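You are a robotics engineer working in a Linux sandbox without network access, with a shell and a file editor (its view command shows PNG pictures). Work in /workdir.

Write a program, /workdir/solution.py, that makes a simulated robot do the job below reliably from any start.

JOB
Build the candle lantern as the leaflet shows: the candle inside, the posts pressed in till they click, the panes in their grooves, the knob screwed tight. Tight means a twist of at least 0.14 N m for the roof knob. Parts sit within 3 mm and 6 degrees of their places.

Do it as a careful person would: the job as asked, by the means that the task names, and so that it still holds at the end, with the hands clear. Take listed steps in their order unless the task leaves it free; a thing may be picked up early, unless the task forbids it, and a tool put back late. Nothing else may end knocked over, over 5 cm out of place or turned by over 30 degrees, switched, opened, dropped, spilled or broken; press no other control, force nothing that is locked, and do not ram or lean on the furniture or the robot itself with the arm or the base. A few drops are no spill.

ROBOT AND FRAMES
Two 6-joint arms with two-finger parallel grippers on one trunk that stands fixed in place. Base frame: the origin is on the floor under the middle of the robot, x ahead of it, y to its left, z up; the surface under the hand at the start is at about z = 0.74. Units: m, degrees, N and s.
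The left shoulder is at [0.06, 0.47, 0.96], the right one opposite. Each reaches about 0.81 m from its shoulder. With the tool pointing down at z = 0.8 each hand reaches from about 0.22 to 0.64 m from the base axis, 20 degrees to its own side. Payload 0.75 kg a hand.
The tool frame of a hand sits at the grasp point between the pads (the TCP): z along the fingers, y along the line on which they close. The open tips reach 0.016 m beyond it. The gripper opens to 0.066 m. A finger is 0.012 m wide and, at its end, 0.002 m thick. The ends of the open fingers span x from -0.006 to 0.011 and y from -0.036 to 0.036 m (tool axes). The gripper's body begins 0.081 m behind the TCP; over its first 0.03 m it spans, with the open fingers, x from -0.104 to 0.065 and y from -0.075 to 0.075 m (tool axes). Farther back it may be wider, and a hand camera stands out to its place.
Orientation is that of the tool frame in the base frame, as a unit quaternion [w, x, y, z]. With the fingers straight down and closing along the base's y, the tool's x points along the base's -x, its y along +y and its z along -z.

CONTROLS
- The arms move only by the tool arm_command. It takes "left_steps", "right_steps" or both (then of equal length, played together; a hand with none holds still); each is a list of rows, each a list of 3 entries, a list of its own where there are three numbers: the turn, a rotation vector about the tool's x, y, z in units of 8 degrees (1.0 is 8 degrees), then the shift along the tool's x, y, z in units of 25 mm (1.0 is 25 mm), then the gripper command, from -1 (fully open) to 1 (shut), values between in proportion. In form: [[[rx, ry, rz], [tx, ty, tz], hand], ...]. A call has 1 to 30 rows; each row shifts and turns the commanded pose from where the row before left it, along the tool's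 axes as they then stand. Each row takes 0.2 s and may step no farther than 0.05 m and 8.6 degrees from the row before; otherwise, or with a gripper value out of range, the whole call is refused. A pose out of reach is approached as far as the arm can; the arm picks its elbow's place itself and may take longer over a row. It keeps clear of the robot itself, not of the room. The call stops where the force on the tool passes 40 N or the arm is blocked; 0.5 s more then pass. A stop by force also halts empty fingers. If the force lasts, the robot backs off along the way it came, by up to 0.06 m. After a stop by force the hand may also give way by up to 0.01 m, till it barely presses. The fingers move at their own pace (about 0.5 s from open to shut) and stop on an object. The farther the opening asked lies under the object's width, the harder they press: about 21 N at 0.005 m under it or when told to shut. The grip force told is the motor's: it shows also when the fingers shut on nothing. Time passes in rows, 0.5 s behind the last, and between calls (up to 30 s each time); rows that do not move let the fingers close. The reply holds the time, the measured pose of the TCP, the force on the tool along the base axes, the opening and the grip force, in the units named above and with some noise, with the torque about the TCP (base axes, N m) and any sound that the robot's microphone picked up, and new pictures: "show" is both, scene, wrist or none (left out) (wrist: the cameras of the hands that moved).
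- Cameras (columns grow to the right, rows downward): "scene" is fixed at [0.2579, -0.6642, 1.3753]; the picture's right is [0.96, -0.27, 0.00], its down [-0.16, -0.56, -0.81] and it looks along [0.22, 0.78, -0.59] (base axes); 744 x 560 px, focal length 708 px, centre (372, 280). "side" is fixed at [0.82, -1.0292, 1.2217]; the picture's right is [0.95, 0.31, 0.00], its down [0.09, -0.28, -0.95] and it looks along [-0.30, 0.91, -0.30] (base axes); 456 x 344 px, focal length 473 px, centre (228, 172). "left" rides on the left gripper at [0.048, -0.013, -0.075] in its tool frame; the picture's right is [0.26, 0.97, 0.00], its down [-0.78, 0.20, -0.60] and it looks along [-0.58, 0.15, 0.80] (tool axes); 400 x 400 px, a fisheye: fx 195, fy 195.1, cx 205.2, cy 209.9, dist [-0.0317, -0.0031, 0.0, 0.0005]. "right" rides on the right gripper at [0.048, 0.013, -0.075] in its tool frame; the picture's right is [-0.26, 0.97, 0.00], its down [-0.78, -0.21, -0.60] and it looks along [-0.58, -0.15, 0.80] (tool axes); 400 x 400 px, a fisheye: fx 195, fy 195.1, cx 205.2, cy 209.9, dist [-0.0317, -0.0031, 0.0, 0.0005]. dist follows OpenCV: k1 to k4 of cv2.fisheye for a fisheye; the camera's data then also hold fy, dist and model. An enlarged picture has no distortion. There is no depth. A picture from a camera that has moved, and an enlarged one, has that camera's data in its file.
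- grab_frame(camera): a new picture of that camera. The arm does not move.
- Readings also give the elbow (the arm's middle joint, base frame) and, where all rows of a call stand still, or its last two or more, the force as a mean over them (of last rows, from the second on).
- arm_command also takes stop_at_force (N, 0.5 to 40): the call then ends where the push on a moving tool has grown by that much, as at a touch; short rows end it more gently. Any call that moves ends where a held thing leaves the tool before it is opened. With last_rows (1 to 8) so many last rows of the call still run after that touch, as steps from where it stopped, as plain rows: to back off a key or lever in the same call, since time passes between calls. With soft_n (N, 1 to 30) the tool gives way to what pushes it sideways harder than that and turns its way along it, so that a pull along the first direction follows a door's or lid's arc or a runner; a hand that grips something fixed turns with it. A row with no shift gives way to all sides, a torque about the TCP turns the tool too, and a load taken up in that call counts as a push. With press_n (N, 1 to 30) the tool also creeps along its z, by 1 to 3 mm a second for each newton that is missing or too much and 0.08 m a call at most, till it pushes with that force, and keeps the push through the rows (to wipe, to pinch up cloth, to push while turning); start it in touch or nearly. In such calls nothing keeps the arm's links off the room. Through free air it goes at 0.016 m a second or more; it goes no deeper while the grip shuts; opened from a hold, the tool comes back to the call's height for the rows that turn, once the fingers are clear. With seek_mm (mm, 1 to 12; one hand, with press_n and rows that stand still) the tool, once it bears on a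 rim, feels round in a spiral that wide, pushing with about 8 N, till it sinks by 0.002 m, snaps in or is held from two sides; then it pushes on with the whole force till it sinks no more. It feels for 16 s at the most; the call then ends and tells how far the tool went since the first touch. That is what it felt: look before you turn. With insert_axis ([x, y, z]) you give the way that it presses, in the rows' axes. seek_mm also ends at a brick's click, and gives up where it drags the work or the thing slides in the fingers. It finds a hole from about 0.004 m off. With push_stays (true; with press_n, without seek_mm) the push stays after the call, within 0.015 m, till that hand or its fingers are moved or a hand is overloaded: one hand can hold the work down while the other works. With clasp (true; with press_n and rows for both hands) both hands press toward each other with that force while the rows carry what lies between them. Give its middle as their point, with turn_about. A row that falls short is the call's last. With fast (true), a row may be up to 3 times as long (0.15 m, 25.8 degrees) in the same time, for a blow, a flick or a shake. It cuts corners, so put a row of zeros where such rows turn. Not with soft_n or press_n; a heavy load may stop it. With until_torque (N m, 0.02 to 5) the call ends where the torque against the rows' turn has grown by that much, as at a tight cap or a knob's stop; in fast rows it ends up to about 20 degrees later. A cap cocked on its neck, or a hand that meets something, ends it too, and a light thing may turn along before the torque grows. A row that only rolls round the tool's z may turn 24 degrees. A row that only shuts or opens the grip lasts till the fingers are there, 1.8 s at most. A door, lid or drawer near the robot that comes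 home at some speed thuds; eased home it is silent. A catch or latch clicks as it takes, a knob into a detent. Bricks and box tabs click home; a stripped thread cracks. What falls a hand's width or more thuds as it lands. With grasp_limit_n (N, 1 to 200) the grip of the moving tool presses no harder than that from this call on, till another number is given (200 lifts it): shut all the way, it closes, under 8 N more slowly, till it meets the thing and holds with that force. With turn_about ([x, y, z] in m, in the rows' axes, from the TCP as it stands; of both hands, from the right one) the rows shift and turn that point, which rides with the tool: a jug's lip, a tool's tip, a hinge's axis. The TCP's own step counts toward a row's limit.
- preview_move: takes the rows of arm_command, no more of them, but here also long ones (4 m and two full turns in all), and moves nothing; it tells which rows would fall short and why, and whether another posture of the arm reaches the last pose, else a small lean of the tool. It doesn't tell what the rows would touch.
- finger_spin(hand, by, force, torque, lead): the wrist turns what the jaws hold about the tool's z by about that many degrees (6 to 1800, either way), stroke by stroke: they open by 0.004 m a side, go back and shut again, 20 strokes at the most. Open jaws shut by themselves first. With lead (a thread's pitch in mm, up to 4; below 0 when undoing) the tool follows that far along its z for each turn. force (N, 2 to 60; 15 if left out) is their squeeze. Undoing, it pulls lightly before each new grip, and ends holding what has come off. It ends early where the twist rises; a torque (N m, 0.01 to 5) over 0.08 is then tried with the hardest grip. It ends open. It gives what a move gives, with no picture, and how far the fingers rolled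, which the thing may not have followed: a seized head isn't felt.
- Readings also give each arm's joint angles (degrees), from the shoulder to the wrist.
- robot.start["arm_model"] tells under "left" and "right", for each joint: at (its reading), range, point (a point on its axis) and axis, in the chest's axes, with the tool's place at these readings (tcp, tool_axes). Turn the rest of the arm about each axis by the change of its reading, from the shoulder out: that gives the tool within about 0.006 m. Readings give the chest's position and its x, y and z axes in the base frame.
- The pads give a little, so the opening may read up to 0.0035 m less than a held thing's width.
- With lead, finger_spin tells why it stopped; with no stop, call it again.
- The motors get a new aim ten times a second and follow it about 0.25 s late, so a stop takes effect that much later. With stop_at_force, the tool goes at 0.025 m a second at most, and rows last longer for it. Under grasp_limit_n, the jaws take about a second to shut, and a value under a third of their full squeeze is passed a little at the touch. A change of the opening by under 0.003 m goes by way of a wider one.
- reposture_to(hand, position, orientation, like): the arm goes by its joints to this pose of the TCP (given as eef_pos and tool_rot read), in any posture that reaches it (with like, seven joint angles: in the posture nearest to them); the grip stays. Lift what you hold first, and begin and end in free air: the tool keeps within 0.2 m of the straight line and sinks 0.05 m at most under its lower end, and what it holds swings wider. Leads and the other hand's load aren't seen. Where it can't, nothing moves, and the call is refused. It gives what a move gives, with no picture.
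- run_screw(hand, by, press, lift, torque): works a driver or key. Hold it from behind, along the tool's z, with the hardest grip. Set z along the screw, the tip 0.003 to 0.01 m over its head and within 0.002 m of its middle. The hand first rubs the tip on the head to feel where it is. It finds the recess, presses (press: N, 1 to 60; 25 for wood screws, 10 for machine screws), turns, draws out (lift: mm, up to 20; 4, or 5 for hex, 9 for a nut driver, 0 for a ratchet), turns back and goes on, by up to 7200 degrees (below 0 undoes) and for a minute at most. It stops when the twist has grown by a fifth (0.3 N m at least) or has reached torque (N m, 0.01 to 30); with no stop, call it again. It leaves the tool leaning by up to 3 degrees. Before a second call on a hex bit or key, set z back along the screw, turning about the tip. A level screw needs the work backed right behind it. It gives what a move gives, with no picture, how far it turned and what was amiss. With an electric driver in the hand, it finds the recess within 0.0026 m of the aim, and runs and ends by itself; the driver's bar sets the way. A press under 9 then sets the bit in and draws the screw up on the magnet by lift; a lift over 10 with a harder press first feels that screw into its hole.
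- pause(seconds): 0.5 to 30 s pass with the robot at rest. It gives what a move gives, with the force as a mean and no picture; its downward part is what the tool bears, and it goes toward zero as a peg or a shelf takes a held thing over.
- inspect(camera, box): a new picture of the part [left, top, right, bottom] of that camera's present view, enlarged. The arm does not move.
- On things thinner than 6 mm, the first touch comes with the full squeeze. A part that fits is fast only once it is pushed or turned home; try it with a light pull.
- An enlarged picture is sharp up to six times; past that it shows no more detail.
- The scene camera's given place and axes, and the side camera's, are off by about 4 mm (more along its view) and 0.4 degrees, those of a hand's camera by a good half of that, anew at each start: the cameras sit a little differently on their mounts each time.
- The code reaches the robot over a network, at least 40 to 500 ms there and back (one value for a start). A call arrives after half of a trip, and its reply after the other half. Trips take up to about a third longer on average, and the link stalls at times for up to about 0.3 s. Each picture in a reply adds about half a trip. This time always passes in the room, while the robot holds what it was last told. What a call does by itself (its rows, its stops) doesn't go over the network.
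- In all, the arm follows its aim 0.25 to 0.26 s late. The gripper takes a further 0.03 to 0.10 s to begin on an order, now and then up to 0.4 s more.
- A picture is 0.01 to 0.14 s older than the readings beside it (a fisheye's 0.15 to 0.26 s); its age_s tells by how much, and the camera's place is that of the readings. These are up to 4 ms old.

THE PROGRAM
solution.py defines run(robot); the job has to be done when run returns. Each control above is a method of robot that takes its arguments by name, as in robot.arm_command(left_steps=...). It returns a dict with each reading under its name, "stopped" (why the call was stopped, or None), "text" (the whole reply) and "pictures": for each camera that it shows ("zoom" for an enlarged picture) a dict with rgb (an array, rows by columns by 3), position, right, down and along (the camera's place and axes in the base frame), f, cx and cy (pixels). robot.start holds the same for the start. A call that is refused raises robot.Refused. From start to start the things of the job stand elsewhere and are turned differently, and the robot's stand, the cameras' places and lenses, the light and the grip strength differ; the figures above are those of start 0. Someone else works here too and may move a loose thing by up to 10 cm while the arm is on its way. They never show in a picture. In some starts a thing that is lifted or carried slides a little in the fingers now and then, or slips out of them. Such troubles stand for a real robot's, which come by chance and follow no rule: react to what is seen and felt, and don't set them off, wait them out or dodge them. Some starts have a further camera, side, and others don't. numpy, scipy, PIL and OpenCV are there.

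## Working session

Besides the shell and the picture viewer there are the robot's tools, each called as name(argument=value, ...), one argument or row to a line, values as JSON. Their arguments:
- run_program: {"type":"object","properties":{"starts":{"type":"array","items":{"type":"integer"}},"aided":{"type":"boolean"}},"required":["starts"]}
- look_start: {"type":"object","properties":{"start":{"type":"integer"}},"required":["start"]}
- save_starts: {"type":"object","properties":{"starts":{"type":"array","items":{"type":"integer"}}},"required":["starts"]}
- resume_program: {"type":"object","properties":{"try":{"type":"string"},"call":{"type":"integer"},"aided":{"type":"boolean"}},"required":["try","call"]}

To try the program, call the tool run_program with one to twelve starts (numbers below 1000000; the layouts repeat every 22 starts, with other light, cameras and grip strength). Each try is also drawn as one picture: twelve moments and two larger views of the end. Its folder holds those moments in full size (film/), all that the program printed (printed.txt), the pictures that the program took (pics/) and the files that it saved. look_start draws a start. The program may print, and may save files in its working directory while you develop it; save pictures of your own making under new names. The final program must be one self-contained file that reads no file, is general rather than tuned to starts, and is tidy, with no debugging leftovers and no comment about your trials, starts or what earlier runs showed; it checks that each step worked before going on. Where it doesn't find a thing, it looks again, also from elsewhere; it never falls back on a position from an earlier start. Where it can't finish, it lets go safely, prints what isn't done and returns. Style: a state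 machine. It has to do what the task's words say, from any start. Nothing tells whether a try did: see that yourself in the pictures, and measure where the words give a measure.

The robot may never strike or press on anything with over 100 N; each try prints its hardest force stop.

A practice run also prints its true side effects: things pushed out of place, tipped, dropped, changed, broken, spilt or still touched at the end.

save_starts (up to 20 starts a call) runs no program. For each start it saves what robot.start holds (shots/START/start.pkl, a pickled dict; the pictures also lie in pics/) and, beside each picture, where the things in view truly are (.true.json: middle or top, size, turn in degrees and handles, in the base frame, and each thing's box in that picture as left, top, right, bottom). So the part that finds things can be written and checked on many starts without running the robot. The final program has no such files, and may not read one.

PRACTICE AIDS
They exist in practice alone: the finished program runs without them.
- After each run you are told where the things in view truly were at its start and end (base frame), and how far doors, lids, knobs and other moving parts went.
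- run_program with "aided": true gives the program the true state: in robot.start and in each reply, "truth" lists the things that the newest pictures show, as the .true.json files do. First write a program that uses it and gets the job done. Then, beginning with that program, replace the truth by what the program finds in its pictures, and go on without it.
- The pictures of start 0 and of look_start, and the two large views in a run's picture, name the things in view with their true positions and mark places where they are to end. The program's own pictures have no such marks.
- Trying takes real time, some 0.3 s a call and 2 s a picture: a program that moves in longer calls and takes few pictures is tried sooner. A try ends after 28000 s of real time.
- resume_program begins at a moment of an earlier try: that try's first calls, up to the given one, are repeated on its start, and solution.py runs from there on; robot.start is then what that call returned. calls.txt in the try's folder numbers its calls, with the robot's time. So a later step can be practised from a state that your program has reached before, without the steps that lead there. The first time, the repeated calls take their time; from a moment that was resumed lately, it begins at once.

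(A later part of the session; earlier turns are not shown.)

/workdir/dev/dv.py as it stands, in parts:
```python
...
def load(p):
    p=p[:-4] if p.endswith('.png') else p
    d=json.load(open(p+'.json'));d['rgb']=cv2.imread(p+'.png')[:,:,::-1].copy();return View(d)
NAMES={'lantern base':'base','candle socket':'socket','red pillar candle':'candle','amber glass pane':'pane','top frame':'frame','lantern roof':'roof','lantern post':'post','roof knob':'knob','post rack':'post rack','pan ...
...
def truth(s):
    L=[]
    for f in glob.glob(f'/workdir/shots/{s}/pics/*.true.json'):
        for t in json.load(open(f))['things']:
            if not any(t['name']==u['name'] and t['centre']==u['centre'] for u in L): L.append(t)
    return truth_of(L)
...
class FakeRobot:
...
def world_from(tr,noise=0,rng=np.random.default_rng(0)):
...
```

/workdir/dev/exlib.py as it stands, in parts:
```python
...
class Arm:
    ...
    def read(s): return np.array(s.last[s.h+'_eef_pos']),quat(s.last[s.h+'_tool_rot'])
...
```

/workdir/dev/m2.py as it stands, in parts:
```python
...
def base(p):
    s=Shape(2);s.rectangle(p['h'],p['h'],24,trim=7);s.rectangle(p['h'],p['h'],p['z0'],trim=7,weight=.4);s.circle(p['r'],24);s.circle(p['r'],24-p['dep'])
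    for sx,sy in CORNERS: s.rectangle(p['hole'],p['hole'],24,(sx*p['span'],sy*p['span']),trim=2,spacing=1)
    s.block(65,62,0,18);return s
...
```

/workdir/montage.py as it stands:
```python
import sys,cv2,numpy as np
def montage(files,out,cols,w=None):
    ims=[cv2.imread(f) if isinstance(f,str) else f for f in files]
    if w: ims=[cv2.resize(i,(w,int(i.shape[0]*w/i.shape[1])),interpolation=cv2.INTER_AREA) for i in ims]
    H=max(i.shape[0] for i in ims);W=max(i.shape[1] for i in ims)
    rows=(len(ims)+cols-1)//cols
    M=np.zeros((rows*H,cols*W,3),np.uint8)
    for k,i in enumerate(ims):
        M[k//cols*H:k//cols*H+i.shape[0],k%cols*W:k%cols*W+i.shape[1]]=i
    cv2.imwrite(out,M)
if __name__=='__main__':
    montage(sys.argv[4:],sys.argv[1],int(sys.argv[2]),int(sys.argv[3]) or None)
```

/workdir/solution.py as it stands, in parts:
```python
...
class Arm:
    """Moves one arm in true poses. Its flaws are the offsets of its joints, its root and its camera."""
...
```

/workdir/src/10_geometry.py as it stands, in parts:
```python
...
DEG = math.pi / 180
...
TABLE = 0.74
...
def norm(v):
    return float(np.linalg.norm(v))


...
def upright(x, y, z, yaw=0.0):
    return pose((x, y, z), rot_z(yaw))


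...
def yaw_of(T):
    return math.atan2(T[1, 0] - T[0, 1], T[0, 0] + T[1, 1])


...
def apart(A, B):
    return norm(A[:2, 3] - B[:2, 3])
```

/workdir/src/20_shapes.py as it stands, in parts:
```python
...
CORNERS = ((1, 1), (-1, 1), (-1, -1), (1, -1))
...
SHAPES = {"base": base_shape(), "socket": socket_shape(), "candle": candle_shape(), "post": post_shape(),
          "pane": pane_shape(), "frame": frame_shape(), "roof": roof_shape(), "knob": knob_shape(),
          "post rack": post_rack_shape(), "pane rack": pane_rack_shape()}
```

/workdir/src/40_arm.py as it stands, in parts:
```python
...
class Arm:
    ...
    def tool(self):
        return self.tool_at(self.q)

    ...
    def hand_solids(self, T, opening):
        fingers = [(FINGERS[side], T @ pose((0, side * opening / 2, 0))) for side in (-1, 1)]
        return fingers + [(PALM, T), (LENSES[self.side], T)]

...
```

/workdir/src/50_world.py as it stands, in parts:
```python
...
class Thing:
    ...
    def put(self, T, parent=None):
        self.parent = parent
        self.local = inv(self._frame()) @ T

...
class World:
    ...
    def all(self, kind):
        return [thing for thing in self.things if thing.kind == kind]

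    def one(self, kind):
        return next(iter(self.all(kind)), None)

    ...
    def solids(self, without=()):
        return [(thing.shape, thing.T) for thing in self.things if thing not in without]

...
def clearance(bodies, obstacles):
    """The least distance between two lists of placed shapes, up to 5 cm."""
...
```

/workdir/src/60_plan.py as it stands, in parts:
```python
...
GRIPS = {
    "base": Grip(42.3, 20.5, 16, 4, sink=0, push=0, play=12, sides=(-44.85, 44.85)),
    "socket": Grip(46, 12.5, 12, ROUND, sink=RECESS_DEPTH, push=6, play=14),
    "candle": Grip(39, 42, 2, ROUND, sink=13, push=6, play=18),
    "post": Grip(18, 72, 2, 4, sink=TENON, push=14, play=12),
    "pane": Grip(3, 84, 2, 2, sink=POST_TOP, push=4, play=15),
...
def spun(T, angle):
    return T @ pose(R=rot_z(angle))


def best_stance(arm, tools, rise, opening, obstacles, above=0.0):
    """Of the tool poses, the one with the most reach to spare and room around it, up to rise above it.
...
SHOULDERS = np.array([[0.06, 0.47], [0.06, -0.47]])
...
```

```bash
cd /workdir && cat dev/dv.py dev/x1.py dev/x8.py dev/x9.py dev/p1.py build.py dev/map.py; ls runs; ls shots/0 shots/0/pics; cat shots/0/pics/*scene.true.json | head -80
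```

```text
import glob,json,pickle,os,sys
for _f in sorted(glob.glob('/workdir/src/[1-8]*.py')): exec(compile(open(_f).read(),_f,'exec'))
np.set_printoptions(precision=4,suppress=True,linewidth=200)
sys.path.insert(0,'/workdir')
from montage import montage
def load(p):
    p=p[:-4] if p.endswith('.png') else p
    d=json.load(open(p+'.json'));d['rgb']=cv2.imread(p+'.png')[:,:,::-1].copy();return View(d)
NAMES={'lantern base':'base','candle socket':'socket','red pillar candle':'candle','amber glass pane':'pane','top frame':'frame','lantern roof':'roof','lantern post':'post','roof knob':'knob','post rack':'post rack','pane rack':'pane rack'}
def truth_of(things):
    out={}
    for t in things:
        if t['name'] in NAMES:
            n=NAMES[t['name']];z=t['foot_top_z'][0]+(TENON*MM if n=='post' else 0)
            out.setdefault(n,[]).append(upright(t['centre'][0],t['centre'][1],z,t['yaw']*DEG))
    return out
def truth(s):
    L=[]
    for f in glob.glob(f'/workdir/shots/{s}/pics/*.true.json'):
        for t in json.load(open(f))['things']:
            if not any(t['name']==u['name'] and t['centre']==u['centre'] for u in L): L.append(t)
    return truth_of(L)
def G(n): return [(SHAPES[n],np.eye(4))]
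def draw(view,items,scale=2,others=(),crop=False):
    im=cv2.resize(view.rgb[:,:,::-1],None,fx=scale,fy=scale,interpolation=cv2.INTER_CUBIC);allp=[]
    for k,(g,T) in enumerate(items):
        o=Outline(view,g,T,list(others)+[(s,T2@l) for j,(g2,T2) in enumerate(items) if j!=k for s,l in g2])
        for p in o.pixels:
            q=(p+0.5)*scale-0.5;allp.append(q);cv2.circle(im,tuple(np.rint(q*16).astype(int)),16,[(255,255,0),(0,255,0),(255,0,255),(255,80,80)][k%4],-1,cv2.LINE_AA,4)
    if crop and allp:
        a=np.maximum(np.min(allp,0)-25,0).astype(int);b=(np.max(allp,0)+25).astype(int);im=im[a[1]:b[1],a[0]:b[0]]
    return im
def show(T): return f"[{T[0,3]*1000:.1f} {T[1,3]*1000:.1f} {T[2,3]*1000:.1f}] yaw {yaw_of(T)/DEG:.1f} lean {np.round(T[:2,2]/DEG,1)}"
def grid(view,g,T,r=0.02,st=0.001,blur=1.5,yaws=(0,)):
    a=np.arange(-r,r+1e-9,st);best=None
    for y in yaws:
        T0=T@pose(R=rot_z(y*DEG));P=np.array([shifted(T0,(x,yy,0)) for x in a for yy in a]);s=Outline(view,g,T0).scores(P,blur)
        if best is None or s.max()>best[0]: best=(s.max(),P[s.argmax()])
    return best[1]
class FakeRobot:
    def __init__(s,start): s.start=pickle.load(open(f'/workdir/shots/{start}/start.pkl','rb'))
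def world_from(tr,noise=0,rng=np.random.default_rng(0)):
    w=World();common=np.r_[rng.normal(0,3*noise,2),0]
    def nz(T): return nudged(shifted(T,common),np.r_[rng.normal(0,noise,2),0,0,0,rng.normal(0,noise*8)])
    for n in tr:
        if n not in('post','pane'): w.add(n,nz(pose((*tr[n][0][:2,3],TABLE),tr[n][0][:3,:3])))
    r=w.one('post rack')
    for sx,sy in CORNERS: w.add('post',r.T@pose(np.array([sx*RACK_SPAN,sy*RACK_SPAN,RACK_TOP])*MM),r)
    r=w.one('pane rack')
    for y in SLOTS: w.add('pane',r.T@pose(np.array([0,y,SLOT_FLOOR])*MM),r)
    return w
def fmt(g): return f"{np.round(g[:3]*1000,2)} {np.round(g[3:]/DEG,2)}"
def state(run,n):
    class U(pickle.Unpickler):
        def persistent_load(s,pid): return SHAPES[pid[1]] if pid[0]=="shape" else globals()[pid[1]]
    return U(open(f'/workdir/runs/{run}/state_{n}.pkl','rb')).load()
def data(p):
    p=p[:-4] if p.endswith('.png') else p
    d=json.load(open(p+'.json'));d['rgb']=cv2.imread(p+'.png')[:,:,::-1].copy();return d
def begin(rob):
    w = Worker(rob); seed_world(w.world, rob)
    for a in w.arms: w.park(a)
    sv = w.scene.look(); seed_world(w.world, rob); views = []
    for a in w.arms[::-1]: views += w.survey_views(a)
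    for v in views: aim_view(v, w.world)
    sup = calibrate(views, w.world); print({r.kind: np.round(s, 2).tolist() for r, s in sup.items()})
    for a in w.arms: print(a.name, (a.flaws/np.r_[[DEG]*6,[MM]*3,[DEG]*3,[MM]*3,[DEG]*3]).round(1))
    for r in w.world.roots(): print(r.kind, show(r.T))
    return w
def run(robot):
    rob = Counting(robot); w = begin(rob); dump(w, "calibrated")
    base = w.world.one("base")
    goal = upright(0.385, 0.035, TABLE, -8*DEG)
    c = plan_carry(w.world, w.arms, base, [goal], 0.0); arm = c.arm
    print("plan", c.merit, arm.name, show(base.T @ c.grasp), show(c.goal))
    w.take(base, c); snap(w, arm.tool[:3, 3], "base grip"); say_truth(rob, ["base"])
    for k in range(3):
        arm.glide(lifted(c.goal @ inv(base.local), 0.0), 0.008, free=False); print(show(base.T), arm.force, arm.opening)
        f = w.check_hold(arm, [arm.look()]); print(f.support, show(base.T)); say_truth(rob, ["base"])
    T = base.T; w.let_go(arm, upright(*T[:2, 3], TABLE, yaw_of(T)))
    v = arm.look(); f = w.track([v], base); print(f.support, show(base.T)); overlay(v, [(w.world.group(base)[0], base.T)], "base")
    dump(w, "dragged")
def seat(x, y, z, yaw=0): return upright(x*MM, y*MM, z*MM, yaw*DEG)
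def G1(t): return [(t.shape, np.eye(4))]
TIP = {"post": -0.012}
def fetch(w, thing, local, supports, pitches=None, arms=None, pics=False):
    base = w.world.one("base"); grip = GRIPS[thing.kind]
    c = plan_carry(w.world, arms or w.arms, thing, [base.T @ local], grip.sink, pitches, supports); arm = c.arm
    print("plan", thing.kind, round(c.merit, 2), arm.name, show(thing.T @ c.grasp), "->", show(c.goal @ c.grasp))
    local = inv(base.T) @ c.goal
    w.take(thing, c); l0 = thing.local
    w.raise_held(arm, {"post": .03, "pane": .04}.get(thing.kind, .03))
    v = arm.look(); f = w.check_hold(arm, [v]); print("  hold", round(f.support, 2), f.count, fmt(gap(arm.tool, f.T)), "doubt", fmt(f.doubt))
    w.travel(arm, lifted(base.T @ local, grip.sink + 0.02) @ inv(thing.local))
    for k, h in enumerate((0.007, 0.004)):
        v = arm.look(); z = arm.zoom(v, apply(thing.T, thing.shape.corners[thing.shape.corners[:, 2] < 0.02])); b0 = base.T; f = w.track([v, z], base); print("  base", round(f.support, 2), f.count, fmt(gap(b0, base.T)))
        f = w.check_hold(arm, [v, z]); print("  hold", round(f.support, 2), f.count, fmt(gap(arm.tool, f.T)))
        if k == 1 and pics: overlay(z, [(G1(thing), thing.T), (w.world.group(base)[0], base.T)], "hover")
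        miss = arm.settle(lifted(base.T @ local, grip.sink + h) @ inv(thing.local), within=(1.5, 0.5)[k]*MM, height=1.5*MM, point=apply(thing.local, (0, 0, TIP.get(thing.kind, 0)))); print("  settle", (miss*1000).round(2), "part off", fmt(gap(base.T @ local, thing.T)))
    return arm, local
def lower(w, arm, local, h, pace=0.003, push=None):
    base = w.world.one("base"); thing = arm.held
    arm.glide(lifted(base.T @ local, h) @ inv(thing.local), pace, free=False, push=None if push is None else -UP*push)
    print("  lower to %.1f push %s:" % (h*1000, push), fmt(gap(base.T @ local, thing.T)), "F", arm.force, "open", arm.opening)
def verify(w, arm, local):
    base = w.world.one("base"); thing = arm.held
    v = arm.look(); b0 = base.T; f = w.track([v], base); print("  base", round(f.support, 2), f.count, fmt(gap(b0, base.T)))
    f = w.check_hold(arm, [v]); print("  hold", round(f.support, 2), f.count, fmt(gap(arm.tool, f.T)), "off", fmt(gap(base.T @ local, thing.T)))
def run(robot):
    rob = Counting(robot); rob.n = CALL; w = undump(STATE, rob); W = w.world; base = W.one("base"); arm = w.arms[0]; t = arm.held; local = seat(0, 0, 186)
    def roll(to, step, **o):
        n = max(1, math.ceil(abs(to*DEG - arm.q[5]) / (step*DEG))); d = (to*DEG - arm.q[5]) / n
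        rows = [arm._row(np.r_[0, 0, 0, 0, 0, d])]*n
        r = rob.arm_command(left_steps=rows, **o); arm._read(r); arm.aim = nudged(arm.aim, np.r_[0, 0, 0, 0, 0, d*n])
        if r["stopped"]: arm.aim = arm.shoulder @ forward(arm.q)
        print("  roll", to, show(arm.tool), "q5 %.1f" % (arm.q[5]/DEG), "F", r["left_contact_force"], "M", r["left_torque"], arm.opening, r["left_gripper_force"], "t", r["t"])
        return r["stopped"]
    print(show(arm.tool))
    for k in range(8):
        if roll(160, 20, until_torque=0.1): say_truth(rob, ["knob", "roof"]); break
        say_truth(rob, ["knob"])
        arm.grip(0.040); roll(-160, 23)
        f = w.track([arm.look()], base)
        axis = (base.T @ local)[:3, 3]; T = arm.tool; goal = pose((axis[0], axis[1], T[2, 3] - (0.001 if k < 5 else 0)), pointing(yaw_of(T @ pose(R=np.diag([-1, 1, -1])))))
        print("  settle", arm.settle(goal, 0.8*MM, 1*MM, tries=2)*1000)
        arm.grip(0.0, grasp_limit_n=12); dump(w, "stroke")
    dump(w, "snug")
def seat(x, y, z, yaw=0): return upright(x*MM, y*MM, z*MM, yaw*DEG)
def G1(t): return [(t.shape, np.eye(4))]
TIP = {"post": -0.012}
def fetch(w, thing, local, supports, pitches=None, arms=None, pics=False):
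    base = w.world.one("base"); grip = GRIPS[thing.kind]
    c = plan_carry(w.world, arms or w.arms, thing, [base.T @ local], grip.sink, pitches, supports); arm = c.arm
    print("plan", thing.kind, round(c.merit, 2), arm.name, show(thing.T @ c.grasp), "->", show(c.goal @ c.grasp))
    local = inv(base.T) @ c.goal
    w.take(thing, c); l0 = thing.local
    w.raise_held(arm, {"post": .03, "pane": .04}.get(thing.kind, .03))
    v = arm.look(); f = w.check_hold(arm, [v]); print("  hold", round(f.support, 2), f.count, fmt(gap(arm.tool, f.T)), "doubt", fmt(f.doubt))
    w.travel(arm, lifted(base.T @ local, grip.sink + 0.02) @ inv(thing.local))
    for k, h in enumerate((0.007, 0.004)):
        v = arm.look(); z = arm.zoom(v, apply(thing.T, thing.shape.corners[thing.shape.corners[:, 2] < 0.02])); b0 = base.T; f = w.track([v, z], base); print("  base", round(f.support, 2), f.count, fmt(gap(b0, base.T)))
        f = w.check_hold(arm, [v, z]); print("  hold", round(f.support, 2), f.count, fmt(gap(arm.tool, f.T)))
        if k == 1 and pics: overlay(z, [(G1(thing), thing.T), (w.world.group(base)[0], base.T)], "hover")
        miss = arm.settle(lifted(base.T @ local, grip.sink + h) @ inv(thing.local), within=(1.5, 0.5)[k]*MM, height=1.5*MM, point=apply(thing.local, (0, 0, TIP.get(thing.kind, 0)))); print("  settle", (miss*1000).round(2), "part off", fmt(gap(base.T @ local, thing.T)))
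    return arm, local
def lower(w, arm, local, h, pace=0.003, push=None):
    base = w.world.one("base"); thing = arm.held
    arm.glide(lifted(base.T @ local, h) @ inv(thing.local), pace, free=False, push=None if push is None else -UP*push)
    print("  lower to %.1f push %s:" % (h*1000, push), fmt(gap(base.T @ local, thing.T)), "F", arm.force, "open", arm.opening)
def verify(w, arm, local):
    base = w.world.one("base"); thing = arm.held
    v = arm.look(); b0 = base.T; f = w.track([v], base); print("  base", round(f.support, 2), f.count, fmt(gap(b0, base.T)))
    f = w.check_hold(arm, [v]); print("  hold", round(f.support, 2), f.count, fmt(gap(arm.tool, f.T)), "off", fmt(gap(base.T @ local, thing.T)))
def run(robot):
    rob = Counting(robot); rob.n = CALL; w = undump(STATE, rob); W = w.world; base = W.one("base"); arm = w.arms[0]; t = arm.held; local = seat(0, 0, 186)
    def yaws():
        rob.grab_frame(camera="scene"); d = {NAMES.get(t["name"]): t for t in things_of(rob.truth)}
        return [d[k]["yaw"] for k in ("knob", "roof", "base")], d["knob"]["foot_top_z"][0]
    arm.resync(); arm.grip(0.040)
    axis = (base.T @ local)[:3, 3]; q = arm.q.copy(); q[5] = -100*DEG; T = arm.tool_at(q)
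    goal = pose(axis + UP*0.0225, pointing(yaw_of(T @ pose(R=np.diag([-1, 1, -1])))))
    arm.glide(lifted(goal, .004), 0.03); print(arm.settle(goal, 0.8*MM, 1.5*MM, tries=3)*1000)
    arm.grip(0.0, grasp_limit_n=200); tot = 0; q0 = arm.q[5]
    for k in range(34):
        d = (1.0 if k < 14 else 2.0)*DEG; tot += d
        r = rob.arm_command(left_steps=[arm._row(np.r_[0, 0, 0, 0, 0, d])] + [arm._row(np.zeros(6))]*3); arm._read(r)
        print("cmd %.0f q5 %.1f" % (tot/DEG, (arm.q[5]-q0)/DEG), "M", r["left_torque"], r["left_gripper_force"], yaws())
exec(open('/workdir/dev/map.py').read().split("if __name__")[0])
import time
ims=[]
def tr_of(W):
    d={}
    for t in W.things: d.setdefault(t.kind,[]).append(t.T)
    return d
for s in range(20):
    r=FakeRobot(s);arms=[Arm(r,'left'),Arm(r,'right')];W=world_from(truth(s));base=W.one('base');t0=time.time();log=[]
    rack=W.one('pane rack');panes=W.all('pane');paths=[]
    def aside(things,kept):
        for t in things:
            near=lambda T:3*max(0,min(apart(T,a.shoulder) for a in arms)-.56)
            c=plan_relay(W,arms,t,near,kept);log.append(f"aside {t.kind} "+(f"{c.merit:.2f}{c.arm.name[0]}" if c else "NONE"))
            if c: paths.append(np.array([t.T[:2,3],c.goal[:2,3]]));t.put(c.goal)
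    sp=site_spare(place_of(base.T))
    if sp<0.004:
        for way,bl in plan_sites(W):
            c=plan_carry(W,arms,base,[upright(*way[-1,:2],TABLE,way[-1,2])],beside=bl)
            if c and c.merit>.2: break
        log.append(f"site {np.round(way[-1,:2],2)} turn {(way[-1,2]-way[0,2])/DEG:.0f} spare {site_spare(way[-1])*1000:.0f} {c.merit:.2f}{c.arm.name[0]}");aside(bl,[(base.shape,way)]);base.put(c.goal);paths.append(way[:,:2])
    else: log.append(f"stay {sp*1000:.0f}")
    sp=rack_spare(rack,panes,place_of(rack.T))
    if sp<0.004:
        way,bl=plan_rack_way(W,rack,panes,place_of(rack.T));log.append(f"rack {sp*1000:.0f}->{rack_spare(rack,panes,way[-1])*1000:.0f} {np.round((way[-1]-way[0])/(MM,MM,DEG))}");aside(bl,[(rack.shape,way)]);rack.put(upright(*way[-1,:2],TABLE,way[-1,2]))
    im=mapim(tr_of(W),str(s))
    for p in paths: cv2.polylines(im,[np.array([px(q) for q in p])],False,(255,0,0),2)
    ims.append(im);ms=[]
    S=[('socket',upright(0,0,.02)),('candle',upright(0,0,.023))]+sorted([('post',upright(.044*a,.044*b,.024)) for a,b in CORNERS],key=lambda s:-apart(base.T@s[1],arms[0].shoulder))+sorted([('pane',spun(np.eye(4),k*math.pi/2)@upright(0,.044,.024)) for k in range(4)],key=lambda s:-apart(base.T@s[1],arms[0].shoulder))+[('frame',upright(0,0,.126)),('roof',upright(0,0,.131))]
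    for k,l in S:
        t=min([t for t in W.all(k) if t.parent is not base],key=lambda t:apart(t.T,arms[0].shoulder))
        bs={'socket':[base],'candle':[base]+W.all('socket'),'frame':W.all('post')+W.all('pane'),'roof':W.all('frame')}.get(k,[])
        c=plan_carry(W,arms,t,[base.T@l],GRIPS[k].sink,beside=[b for b in bs if b.root is base]);ms.append(f"{c.merit:.2f}"[1:]+c.arm.name[0] if c else k+'!');t.put(base.T@l,base)
    t=W.one('knob');fin=[a for a in arms if apart(base.T,a.shoulder)<.551]
    for hop in range(4):
        c=plan_carry(W,fin,t,[base.T@upright(0,0,.186)],.009,[0.],W.all('roof'))
        if c and c.merit>.2: ms.append(f"K{c.merit:.2f}{c.arm.name[0]}");break
        c=plan_relay(W,arms,t,lambda T:5*max(0,min(apart(T,a.shoulder) for a in fin)-.55)+2*max(0,.15-apart(T,base.T)))
        if not c: ms.append('knob!');break
        ms.append(f"hop{c.merit:.2f}{c.arm.name[0]}{np.round(c.goal[:2,3],2)}");t.put(c.goal)
    print(s,'; '.join(log),'|',' '.join(ms),f"{time.time()-t0:.0f}s",flush=True)
montage(ims,'tmp/a.png',5)
"""build.py [experiment.py [run_dir call]] : writes solution.py"""
import glob,sys,base64
s=''.join(open(f).read() for f in sorted(glob.glob('/workdir/src/*.py')))
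if len(sys.argv)>1:
    s+=open('/workdir/dev/harness.py').read()
    if len(sys.argv)>2:
        s+="import base64\nSTATE=base64.b64decode(%r)\nCALL=%s\n"%(base64.b64encode(open(f'/workdir/runs/{sys.argv[2]}/state_{sys.argv[3]}.pkl','rb').read()),sys.argv[3])
    else: s+="STATE=None\nCALL=0\n"
    s+=open(sys.argv[1]).read()
compile(s,'solution.py','exec')
open('/workdir/solution.py','w').write(s)
exec(open('/workdir/dev/dv.py').read())
HALF={'base':(66,66),'frame':(55,55),'roof':(58,58),'post rack':(52,52),'pane rack':(52,78),'post':(9,9),'pane':(38.5,1.5)}
RAD={'socket':23,'candle':19.5,'knob':13.3}
COL={'base':(60,60,60),'frame':(40,110,200),'roof':(60,140,40),'post rack':(120,170,200),'pane rack':(120,170,200),'post':(20,60,110),'pane':(0,160,255),'socket':(0,190,220),'candle':(0,0,220),'knob':(200,0,200)}
def px(p): return (int(200-p[1]*500),int(290-(p[0]-.2)*500))
def mapim(tr,title=''):
    im=np.full((300,400,3),255,np.uint8)
    for sg in (1,-1):
        for r,c in ((.55,(200,200,255)),(.68,(220,220,220))): cv2.circle(im,px((.06,.47*sg)),int(r*500),c,1)
    cv2.line(im,px((.25,1)),px((.25,-1)),(0,0,0));cv2.line(im,px((.7,1)),px((.7,-1)),(0,0,0))
    for n in ('post rack','pane rack','base','frame','roof','post','pane','socket','candle','knob'):
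        for T in tr.get(n,[]):
            if n in RAD: cv2.circle(im,px(T[:2,3]),int(RAD[n]/2),COL[n],-1)
            else: cv2.fillConvexPoly(im,np.array([px(apply(T,np.array([sx*HALF[n][0],sy*HALF[n][1],0])*MM)) for sx,sy in CORNERS]),COL[n])
    cv2.putText(im,title,(5,20),0,.6,(0,0,0));return im
if __name__=='__main__':
    montage([mapim(truth(s),str(s)) for s in range(20)],'tmp/a.png',5)
    for s in range(20):
        L={t['name']:t for f in glob.glob(f'shots/{s}/pics/*.true.json') for t in json.load(open(f))['things'] if t['name'] not in NAMES}
        if s<3: print(s,[(n,t['centre'],t['size'],t['yaw']) for n,t in L.items()])
    v=load('shots/0/pics/000_scene');print(v.on_level(np.array([[476,211],[605,376],[730,348],[243,500],[196,170]]),.74))
    a=v.on_level(np.array([476.,211]),.74);d=v.rays(np.array([578.,55]));print(v.T[:3,3]+d*(a[1]-v.T[1,3])/d[1])
002_start0
003_start0
004_start0
005_start0
006_start0
006_start11
007_start1
007_start2
008_start1
009_start0
010_start2
011_start2
012_start2
013_start2
014_start2
015_start2
016_start2
017_start2
018_start2
019_start2
020_start2
021_start2
022_start2
023_start2
024_start2
025_start2
026_start2
shots/0:
pics
start.pkl

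shots/0/pics:
000_left.json
000_left.png
000_left.true.json
000_right.json
000_right.png
000_right.true.json
000_scene.json
000_scene.png
000_scene.true.json
000_side.json
000_side.png
000_side.true.json
{"time_s": 0.0, "things": [{"name": "lantern base", "centre": [0.436, 0.013, 0.752], "size": [0.132, 0.132, 0.024], "yaw": -84.0, "tilt": 0, "foot_top_z": [0.74, 0.764], "box": [305, 308, 435, 408]}, {"name": "candle socket", "centre": [0.302, -0.066, 0.748], "size": [0.046, 0.046, 0.016], "yaw": 42.0, "tilt": 0, "foot_top_z": [0.74, 0.756], "box": [255, 404, 296, 442]}, {"name": "red pillar candle", "centre": [0.311, 0.079, 0.771], "size": [0.039, 0.039, 0.062], "yaw": 78.0, "tilt": 0, "foot_top_z": [0.74, 0.802], "box": [246, 303, 280, 357]}, {"name": "amber glass pane", "centre": [0.499, 0.182, 0.796], "size": [0.077, 0.003, 0.1], "yaw": -95.0, "tilt": 2, "foot_top_z": [0.746, 0.846], "box": [372, 208, 385, 283]}, {"name": "amber glass pane", "centre": [0.542, 0.178, 0.796], "size": [0.077, 0.003, 0.1], "yaw": -95.0, "tilt": 2, "foot_top_z": [0.746, 0.846], "box": [400, 206, 416, 280]}, {"name": "amber glass pane", "centre": [0.582, 0.175, 0.796], "size": [0.077, 0.003, 0.1], "yaw": -95.0, "tilt": 2, "foot_top_z": [0.746, 0.846], "box": [425, 202, 444, 277]}, {"name": "amber glass pane", "centre": [0.619, 0.171, 0.796], "size": [0.077, 0.003, 0.1], "yaw": -95.0, "tilt": 2, "foot_top_z": [0.746, 0.846], "box": [449, 201, 467, 274]}, {"name": "top frame", "centre": [0.432, -0.177, 0.746], "size": [0.11, 0.11, 0.012], "yaw": 41.0, "tilt": 0, "foot_top_z": [0.74, 0.752], "box": [342, 417, 479, 536]}, {"name": "lantern roof", "centre": [0.618, -0.125, 0.772], "size": [0.116, 0.116, 0.064], "yaw": -75.0, "tilt": 0, "foot_top_z": [0.74, 0.804], "box": [477, 357, 616, 455]},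 {"name": "lantern post", "centre": [0.307, 0.251, 0.809], "size": [0.018, 0.018, 0.123], "yaw": -101.0, "tilt": 0, "foot_top_z": [0.748, 0.871], "box": [230, 204, 251, 269]}, {"name": "lantern post", "centre": [0.296, 0.192, 0.809], "size": [0.018, 0.018, 0.123], "yaw": -101.0, "tilt": 0, "foot_top_z": [0.748, 0.871], "box": [226, 225, 248, 293]}, {"name": "lantern post", "centre": [0.366, 0.24, 0.809], "size": [0.018, 0.018, 0.123], "yaw": -101.0, "tilt": 0, "foot_top_z": [0.748, 0.871], "box": [272, 199, 290, 267]}, {"name": "lantern post", "centre": [0.355, 0.181, 0.809], "size": [0.018, 0.018, 0.123], "yaw": -101.0, "tilt": 0, "foot_top_z": [0.748, 0.871], "box": [270, 221, 290, 291]}, {"name": "roof knob", "centre": [0.561, 0.072, 0.751], "size": [0.027, 0.027, 0.023], "yaw": -149.0, "tilt": 0, "foot_top_z": [0.74, 0.763], "box": [434, 301, 454, 322]}, {"name": "post rack", "centre": [0.331, 0.216, 0.75], "size": [0.104, 0.104, 0.02], "yaw": -101.0, "tilt": 0, "foot_top_z": [0.74, 0.76], "box": [225, 255, 300, 310]}, {"name": "pane rack", "centre": [0.56, 0.177, 0.752], "size": [0.104, 0.156, 0.024], "yaw": -95.0, "tilt": 0, "foot_top_z": [0.74, 0.764], "box": [362, 240, 478, 302]}]}
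```

View /workdir/start0/pics/000_scene.png

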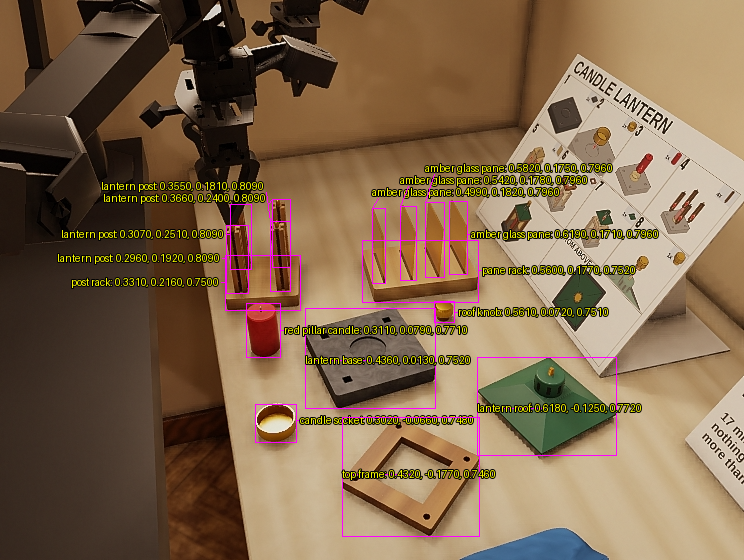

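```bash
cd /workdir && time python3 dev/p1.py 2>&1 | cut -c1-260
```

```text
0 site [0.37 0.05] turn -18 spare 29 0.89l; aside candle 0.95l; rack -14->21 [-16.  -0.  10.] | .81l .96l .90l .99l .99l .99l .89l .89l .84l .43l .90r .59r hop0.49l[0.56 0.29] K1.00l 3s
1 site [0.34 0.03] turn 9 spare 29 0.67l; aside socket 0.92r | .87r .90r .90l .99l .99l .99l .64l .90l .98l .88l .99r .72r hop0.08r[0.5  0.07] K0.40l 2s
2 site [0.38 0.06] turn 36 spare 31 0.96l | .79l .74r .91l .99l .99l .00l .67l .89l .60l pane! .80r .71r hop0.14l[0.46 0.21] K1.00l 2s
3 site [0.37 0.05] turn 9 spare 29 0.83l; aside socket 0.88r | .76r .80l .90l .99l .99l .99l .80l .88l .97l .80l .90r .63r hop0.34l[0.58 0.35] K0.98l 2s
4 stay 41 | .63r .79r .89l .99l .99l .99l .88l .96l .92l .43l .89r .80r hop0.41l[0.58 0.31] K0.91l 0s
5 site [0.44 0.09] turn 36 spare 14 0.81l; rack -20->20 [-16.   8.  12.] | .74l .68l .88l .93l .99l .99l .21l .88l .94l .47l .68r .40r K0.53l 2s
6 site [ 0.34 -0.03] turn 0 spare 25 0.73l; aside socket 0.72r; aside candle 1.00r; aside frame 0.23l; rack -44->20 [-20.   4.  22.] | .00r .00r .62l .89l .90l .99l .18l .23l .77l .43l .99l .70r K0.75r 3s
7 site [ 0.34 -0.03] turn -18 spare 24 0.94r; aside socket 0.91r; rack -44->20 [-24.   4.  20.] | .91r .00r .62l .90l .90l .99l .17l .24l .66l .43l .99r .50r knob! 3s
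8 stay 13; rack -10->20 [-12.   4.  10.] | .68r .37r .77l .99l .99l .99l .64l .77l .96l .63l .80r .71r hop0.71r[ 0.3  -0.05] K0.68l 2s
9 site [ 0.33 -0.03] turn 0 spare 23 0.29l; aside socket 0.75r; aside frame NONE; aside roof 0.73r; rack -3->20 [-8. -0.  8.] | .00r .88l .68l .89l .92l .99l .18l .35l .87l .43l .99r .73r K1.00r 3s
10 site [0.35 0.04] turn 9 spare 32 0.32l; aside socket 0.72l; aside candle 0.97l; aside frame 0.99r; rack -33->20 [-24.   4.  16.] | .72l .70l .89l .99l .99l .99l .79l .89l .96l .55l .98r .66r hop0.84r[ 0.28 -0.09] hop0.85r[ 0.28 -0.09] hop0.85r[ 0.28 -0.09] 
11 site [0.41 0.08] turn 0 spare 27 0.72l; rack 2->20 [-8. -0.  6.] | .00l .79l .91l .99l .99l .00l .59l .86l .96l .71l .67r .71r hop0.34l[0.58 0.33] K0.95l 2s
12 site [0.41 0.09] turn -27 spare 34 0.57r | .53r .91l .90l .99l .99l .99l .77l .96l .96l .73l .67r .66r hop0.39l[0.58 0.33] K0.95l 2s
13 site [0.41 0.08] turn 9 spare 27 0.90l; aside knob 1.00l | .91l .66r .89l .99l .99l .99l .59l .88l .97l .97l .69r .73r hop0.66l[0.28 0.01] K0.96l 2s
14 site [0.35 0.04] turn -18 spare 32 0.78l; aside candle 0.80r; rack -0->21 [-8.  4.  6.] | .84r .90r .90l .99l .98l .99l .89l .90l .73l .42l .97r .76r hop0.15l[0.58 0.31] K0.91l 3s
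15 site [0.33 0.02] turn 0 spare 26 0.74l; aside candle 1.00l; rack -66->-7 [-8. 36. 20.] | .91r .00l .89l .99l .99l .98l .81l .81l .43l pane! .97r .59r hop0.50l[0.32 0.15] K0.36l 3s
16 site [ 0.33 -0.03] turn 27 spare 23 0.55l; aside socket 0.87r; aside frame NONE; aside roof 0.72r | .00r .00r .66l .90l .91l .99l .20l .33l .92l .79l .00r .73r knob! 3s
17 site [0.42 0.09] turn 27 spare 28 0.89l | .00l .91l .89l .99l .99l .99l .60l .90l .90l .68l .65r .57r hop0.45l[0.54 0.33] K1.00l 2s
18 site [0.42 0.09] turn -9 spare 28 0.73l; rack -20->20 [-12.  16. -12.] | .00l .58r .90l .99l .99l .99l .74l .87l .96l .67l .68r .59r K0.97l 2s
19 site [ 0.33 -0.04] turn -18 spare 17 0.54l; aside frame 0.21l; aside roof 0.54r; aside knob 0.84r | .00r .91r .61l .90l .90l .99l pane! .22l .90l .89l .98l .54r K0.99r 2s
real	0m45.324s
user	0m36.677s
sys	0m8.718s
```

View /workdir/tmp/a.png

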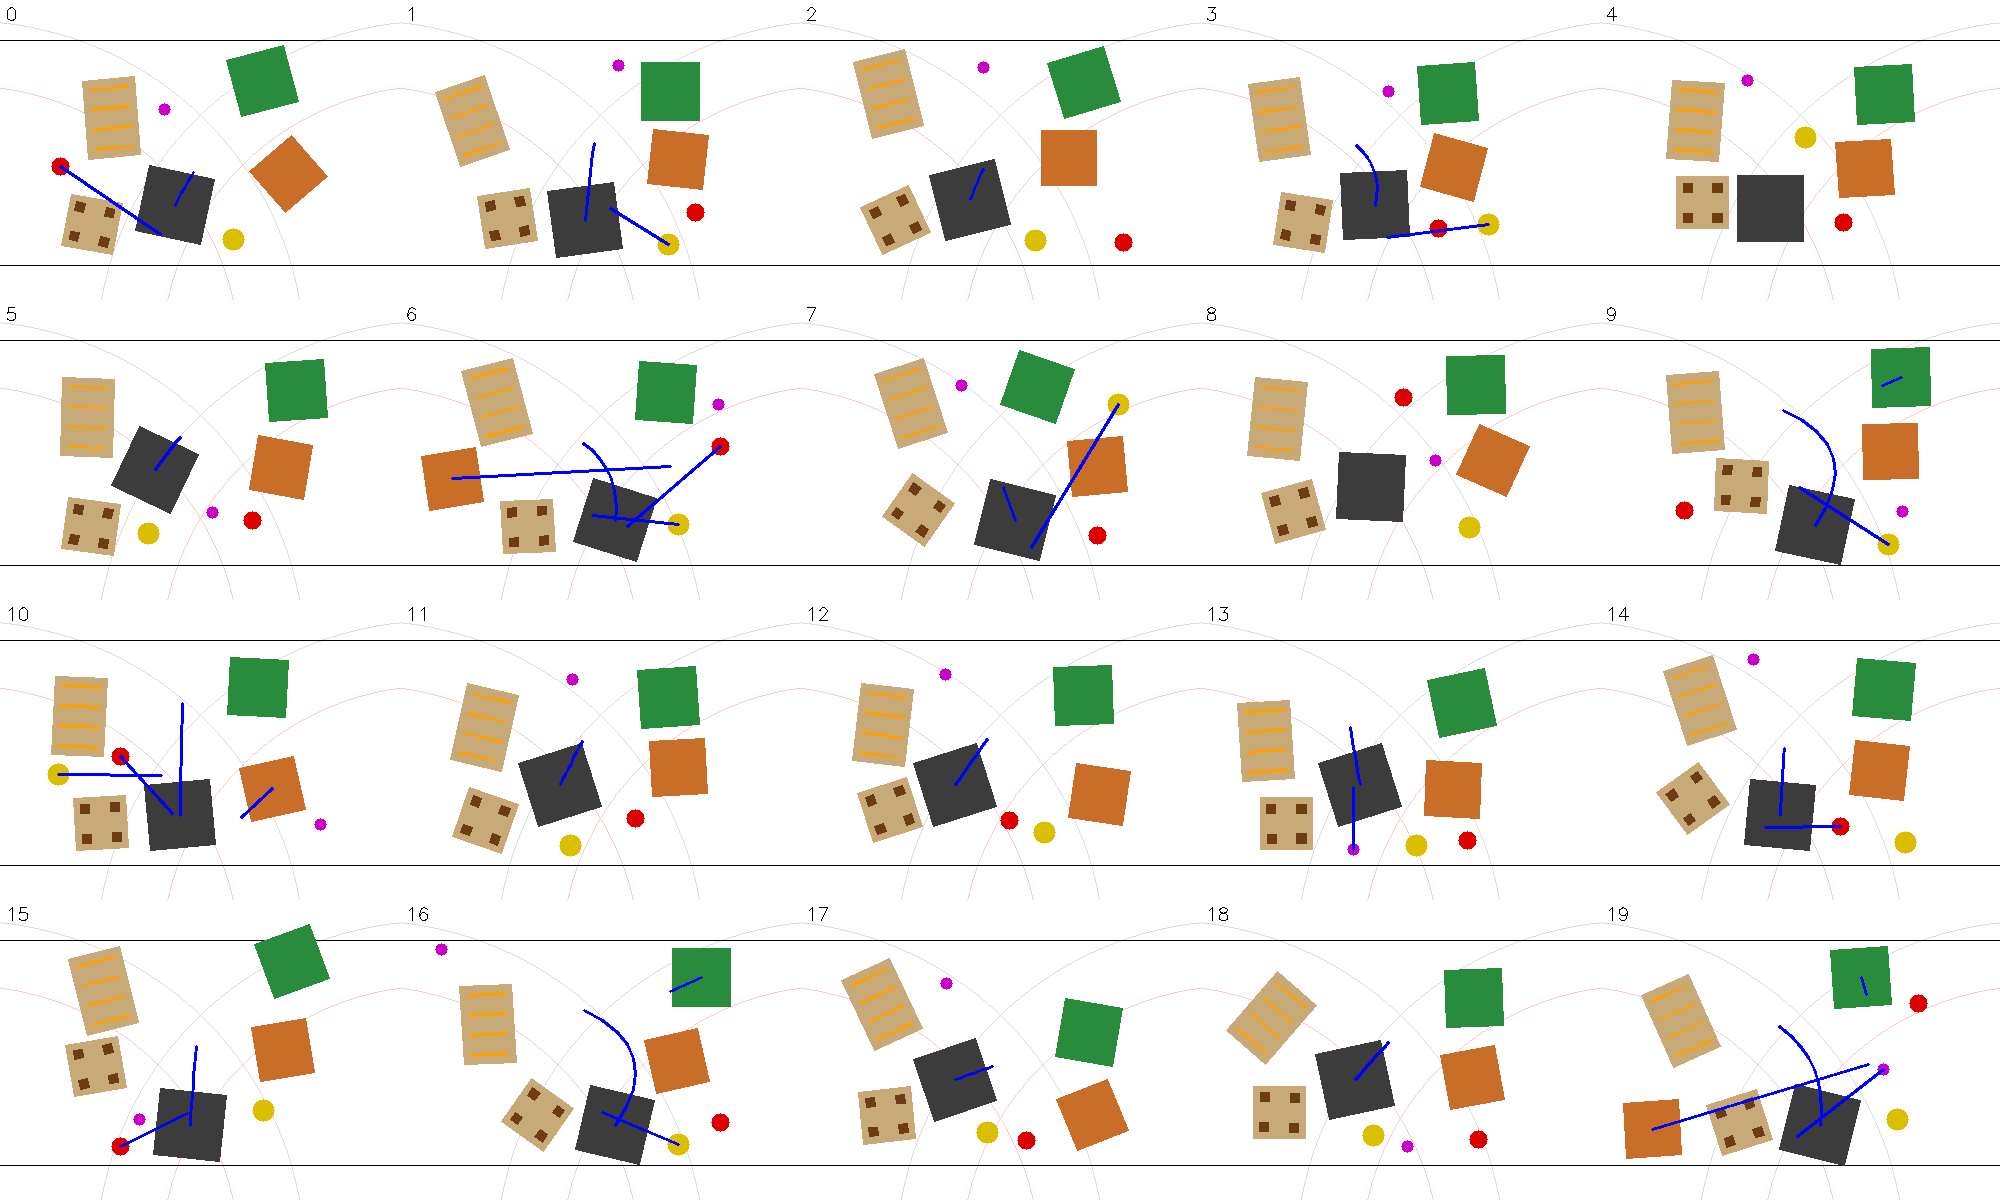

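```bash
cd /workdir && grep -h "heard" runs/*/printed.txt | sort | uniq -c | sort -rn | head -5; grep -h "stopped" runs/*/printed.txt | cut -c1-220 | sed 's/#[0-9]*//' | sort | uniq -c | sort -rn | head; cat > dev/p2.py <<'E'
exec(open('/workdir/dev/dv.py').read())
s=2;r=FakeRobot(s);arms=[Arm(r,'left'),Arm(r,'right')];W=world_from(truth(s));base=W.one('base');arm=arms[0]
base.put(upright(.38,.06,TABLE,yaw_of(base.T)+36*DEG))
for t,(a,b) in zip(W.all('post'),CORNERS): t.put(base.T@upright(.044*a,.044*b,.024),base)
g=GRIPS['pane']
for t in W.all('pane'):
    print('take',[ (lambda b: round(b[0],2) if b else 0)(best_stance(arm,[spun(t.T,a)@g.tool(p,g.ways[0]) for a in g.turns],.03,g.opening,W.solids([t]))) for p in g.pitches])
for k in range(4):
    T=base.T@spun(np.eye(4),k*math.pi/2)@upright(0,.044,.024)
    print('seat',k,round(apart(T,arm.shoulder),3),[ (lambda b: round(b[0],2) if b else 0)(best_stance(arm,[spun(T,a)@g.tool(p,g.ways[0]) for a in g.turns],.122,g.opening,W.solids(W.all('pane')))) for p in g.pitches],
      [round(1000*clearance(arm.hand_solids(T@g.tool(p,g.ways[0]),g.opening)[:2],W.solids(W.all('pane'))),1) for p in g.pitches])
for s in range(20):
    tr=truth(s);print(s,{k:round(min(np.linalg.norm(tr[k][0][:2,3]-SHOULDERS,axis=1)),3) for k in('knob','candle','socket','roof','base')},end='; ' if s%2==0 else '\n')
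E
python3 dev/p2.py
```

```text
      1    #203 arm_command: heard: snap
      1    #184 arm_command: heard: snap
      1    #161 arm_command: heard: snap
      1    #138 arm_command: heard: snap
      1    #136 arm_command: heard: snap
      1 {'stopped': None, 'text': '14.00 times; it has an f, cx and cy of its own', '14.00 times; it has an f, cx and cy of its own': '', 'truth': [{'name': 'lantern base', 'centre': [0.436, 0.013, 0.752], 'size': [0.132, 0.132,
      1 stopped: the arm has no room for the strokes the arm has no room for the strokes [402.0 52.1 952.5] yaw -52.2 lean [0.1 0.1] [-50.8095 -38.6749  38.8204  -0.3623  88.2749 166.6462] 0.026
      1 dict_keys(['stopped', 'text', 't', 'left_eef_pos', 'left_tool_rot', 'left_contact_force', 'left_torque', 'left_gripper_width', 'left_gripper_force', 'left_joint angles', 'left_elbow', 'right_eef_pos', 'right_tool_rot', '
      1 <run_path>.Trouble: the left arm stopped: stopped in row 11 (left hand): the force on the tool passed its limit at 40 N (the readings are from after the stop); the commanded pose is now the measured one
      1     raise Trouble(f"the {self.name} arm stopped: {self.reply['stopped']}")
      1     finger_spin: stopped: the force on the tool changed by as much as was asked; the commanded pose is now the measured one | fingers rolled: 0.0 | strokes: 0
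      1     finger_spin: fingers rolled: 70.0 | strokes: 5 | stopped: the arm has no room for the strokes
      1     finger_spin: fingers rolled: 172.0 | strokes: 5 | stopped: the arm has no room for the strokes
      1     finger_spin: fingers rolled: 0.0 | strokes: 0 | stopped: the jaws are shut, and hold nothing
      1     arm_command: stopped in row 7 (left hand): the torque grew by the amount asked; the commanded pose is now the measured one
take [np.float64(0.98), np.float64(0.98), np.float64(0.93), np.float64(0.78), np.float64(0.66)]
take [np.float64(0.85), np.float64(0.98), np.float64(0.93), np.float64(0.78), np.float64(0.66)]
take [0, np.float64(0.66), np.float64(0.86), np.float64(0.78), np.float64(0.67)]
take [0, 0, 0, np.float64(0.54), np.float64(0.52)]
seat 0 0.504 [np.float64(1.0), np.float64(1.0), np.float64(0.53), np.float64(0.03), np.float64(0.02)] [np.float64(16.1), np.float64(11.1), np.float64(5.4), np.float64(-0.5), np.float64(-0.5)]
seat 1 0.561 [np.float64(0.32), np.float64(0.73), np.float64(0.51), np.float64(0.04), np.float64(0.04)] [np.float64(16.1), np.float64(11.1), np.float64(5.4), np.float64(-0.5), np.float64(-0.5)]
seat 2 0.539 [np.float64(0.93), np.float64(0.99), np.float64(0.53), np.float64(0.04), np.float64(0.03)] [np.float64(16.1), np.float64(11.1), np.float64(5.4), np.float64(-0.5), np.float64(-0.5)]
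seat 3 0.48 [np.float64(0.97), np.float64(0.96), np.float64(0.5), np.float64(0.04), np.float64(0.04)] [np.float64(16.1), np.float64(11.1), np.float64(5.4), np.float64(-0.5), np.float64(-0.5)]
0 {'knob': np.float64(0.64), 'candle': np.float64(0.465), 'socket': np.float64(0.471), 'roof': np.float64(0.656), 'base': np.float64(0.592)}; 1 {'knob': np.float64(0.732), 'candle': np.float64(0.407), 'socket': np.float64(0.543), 'roof': np.float64(0.63), 'base': np.float64(0.63)}
2 {'knob': np.float64(0.73), 'candle': np.float64(0.325), 'socket': np.float64(0.465), 'roof': np.float64(0.632), 'base': np.float64(0.58)}; 3 {'knob': np.float64(0.699), 'candle': np.float64(0.474), 'socket': np.float64(0.508), 'roof': np.float64(0.651), 'base': np.float64(0.576)}
4 {'knob': np.float64(0.668), 'candle': np.float64(0.472), 'socket': np.float64(0.641), 'roof': np.float64(0.61), 'base': np.float64(0.51)}; 5 {'knob': np.float64(0.534), 'candle': np.float64(0.461), 'socket': np.float64(0.446), 'roof': np.float64(0.606), 'base': np.float64(0.619)}
6 {'knob': np.float64(0.563), 'candle': np.float64(0.494), 'socket': np.float64(0.539), 'roof': np.float64(0.633), 'base': np.float64(0.615)}; 7 {'knob': np.float64(0.676), 'candle': np.float64(0.371), 'socket': np.float64(0.465), 'roof': np.float64(0.674), 'base': np.float64(0.577)}
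8 {'knob': np.float64(0.564), 'candle': np.float64(0.701), 'socket': np.float64(0.425), 'roof': np.float64(0.635), 'base': np.float64(0.538)}; 9 {'knob': np.float64(0.399), 'candle': np.float64(0.383), 'socket': np.float64(0.581), 'roof': np.float64(0.629), 'base': np.float64(0.663)}
10 {'knob': np.float64(0.355), 'candle': np.float64(0.508), 'socket': np.float64(0.538), 'roof': np.float64(0.65), 'base': np.float64(0.673)}; 11 {'knob': np.float64(0.697), 'candle': np.float64(0.49), 'socket': np.float64(0.47), 'roof': np.float64(0.622), 'base': np.float64(0.616)}
12 {'knob': np.float64(0.676), 'candle': np.float64(0.53), 'socket': np.float64(0.46), 'roof': np.float64(0.61), 'base': np.float64(0.626)}; 13 {'knob': np.float64(0.511), 'candle': np.float64(0.412), 'socket': np.float64(0.494), 'roof': np.float64(0.62), 'base': np.float64(0.595)}
14 {'knob': np.float64(0.71), 'candle': np.float64(0.48), 'socket': np.float64(0.351), 'roof': np.float64(0.62), 'base': np.float64(0.61)}; 15 {'knob': np.float64(0.449), 'candle': np.float64(0.533), 'socket': np.float64(0.456), 'roof': np.float64(0.662), 'base': np.float64(0.629)}
16 {'knob': np.float64(0.639), 'candle': np.float64(0.359), 'socket': np.float64(0.551), 'roof': np.float64(0.63), 'base': np.float64(0.664)}; 17 {'knob': np.float64(0.662), 'candle': np.float64(0.481), 'socket': np.float64(0.513), 'roof': np.float64(0.541), 'base': np.float64(0.597)}
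18 {'knob': np.float64(0.509), 'candle': np.float64(0.396), 'socket': np.float64(0.486), 'roof': np.float64(0.615), 'base': np.float64(0.624)}; 19 {'knob': np.float64(0.527), 'candle': np.float64(0.564), 'socket': np.float64(0.394), 'roof': np.float64(0.63), 'base': np.float64(0.634)}
```

save_starts(
  starts=[22,23,24,44,45,46],
)

```text
shots/22: start.pkl, pics/000_scene.true.json, pics/000_right.true.json, pics/000_left.true.json, pics/000_side.true.json
shots/23: start.pkl, pics/000_scene.true.json, pics/000_right.true.json, pics/000_left.true.json, pics/000_side.true.json
shots/24: start.pkl, pics/000_scene.true.json, pics/000_right.true.json, pics/000_left.true.json, pics/000_side.true.json
shots/44: start.pkl, pics/000_scene.true.json, pics/000_right.true.json, pics/000_left.true.json, pics/000_side.true.json
shots/45: start.pkl, pics/000_scene.true.json, pics/000_right.true.json, pics/000_left.true.json, pics/000_side.true.json
shots/46: start.pkl, pics/000_scene.true.json, pics/000_right.true.json, pics/000_left.true.json, pics/000_side.true.json
```

```bash
cd /workdir && cat > dev/t.py <<'E'
exec(open('/workdir/dev/dv.py').read())
for b in (0,1):
  for s in (b,b+22,b+44):
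    tr=truth(s);print(s,{k:np.round(tr[k][0][:2,3],3).tolist()+[round(yaw_of(tr[k][0])/DEG)] for k in('knob','candle','base','pane rack') if k in tr}, load(f'shots/{s}/pics/000_scene').T[:3,3])
for s in list(range(20)):
    L=json.load(open(f'shots/{s}/pics/000_scene.true.json'))['things'];n=[NAMES[t['name']] for t in L if t['name'] in NAMES]
    print(s,len(n),[k for k in SHAPES if k not in n],end='; ')
ims=[cv2.resize(cv2.imread(f'shots/{s}/pics/000_scene.png'),None,fx=.53,fy=.53,interpolation=cv2.INTER_AREA) for s in list(range(17))+[22,44,23]]
montage(ims,'tmp/a.png',5)
E
python3 dev/t.py
```

```text
0 {'knob': [0.561, 0.072, -149], 'candle': [0.311, 0.079, 78], 'base': [0.436, 0.013, -84], 'pane rack': [0.56, 0.177, -95]} [ 0.2579 -0.6642  1.3753]
22 {'knob': [0.561, 0.072, -149], 'candle': [0.311, 0.079, 78], 'base': [0.436, 0.013, -84], 'pane rack': [0.56, 0.176, -95]} [ 0.606  -0.6321  1.4462]
44 {'knob': [0.561, 0.072, -149], 'candle': [0.311, 0.079, 78], 'base': [0.436, 0.013, -84], 'pane rack': [0.56, 0.177, -95]} [ 0.1618 -0.6063  1.4336]
1 {'knob': [0.65, -0.036, -57], 'candle': [0.356, -0.191, 20], 'base': [0.493, 0.012, -91], 'pane rack': [0.538, 0.255, -71]} [ 0.6452 -0.5032  1.4925]
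23 {'knob': [0.65, -0.036, -57], 'candle': [0.356, -0.191, 20], 'base': [0.493, 0.012, -91], 'pane rack': [0.538, 0.255, -71]} [-0.3004 -0.7439  2.123 ]
45 {'knob': [0.65, -0.037, -57], 'candle': [0.356, -0.191, 20], 'base': [0.493, 0.012, -91], 'pane rack': [0.538, 0.255, -71]} [0.7881 0.4252 1.5898]
0 16 []; 1 16 []; 2 16 []; 3 16 []; 4 16 []; 5 16 []; 6 16 []; 7 16 []; 8 16 []; 9 16 []; 10 16 []; 11 16 []; 12 16 []; 13 16 []; 14 16 []; 15 16 []; 16 16 []; 17 16 []; 18 16 []; 19 16 []; 
```

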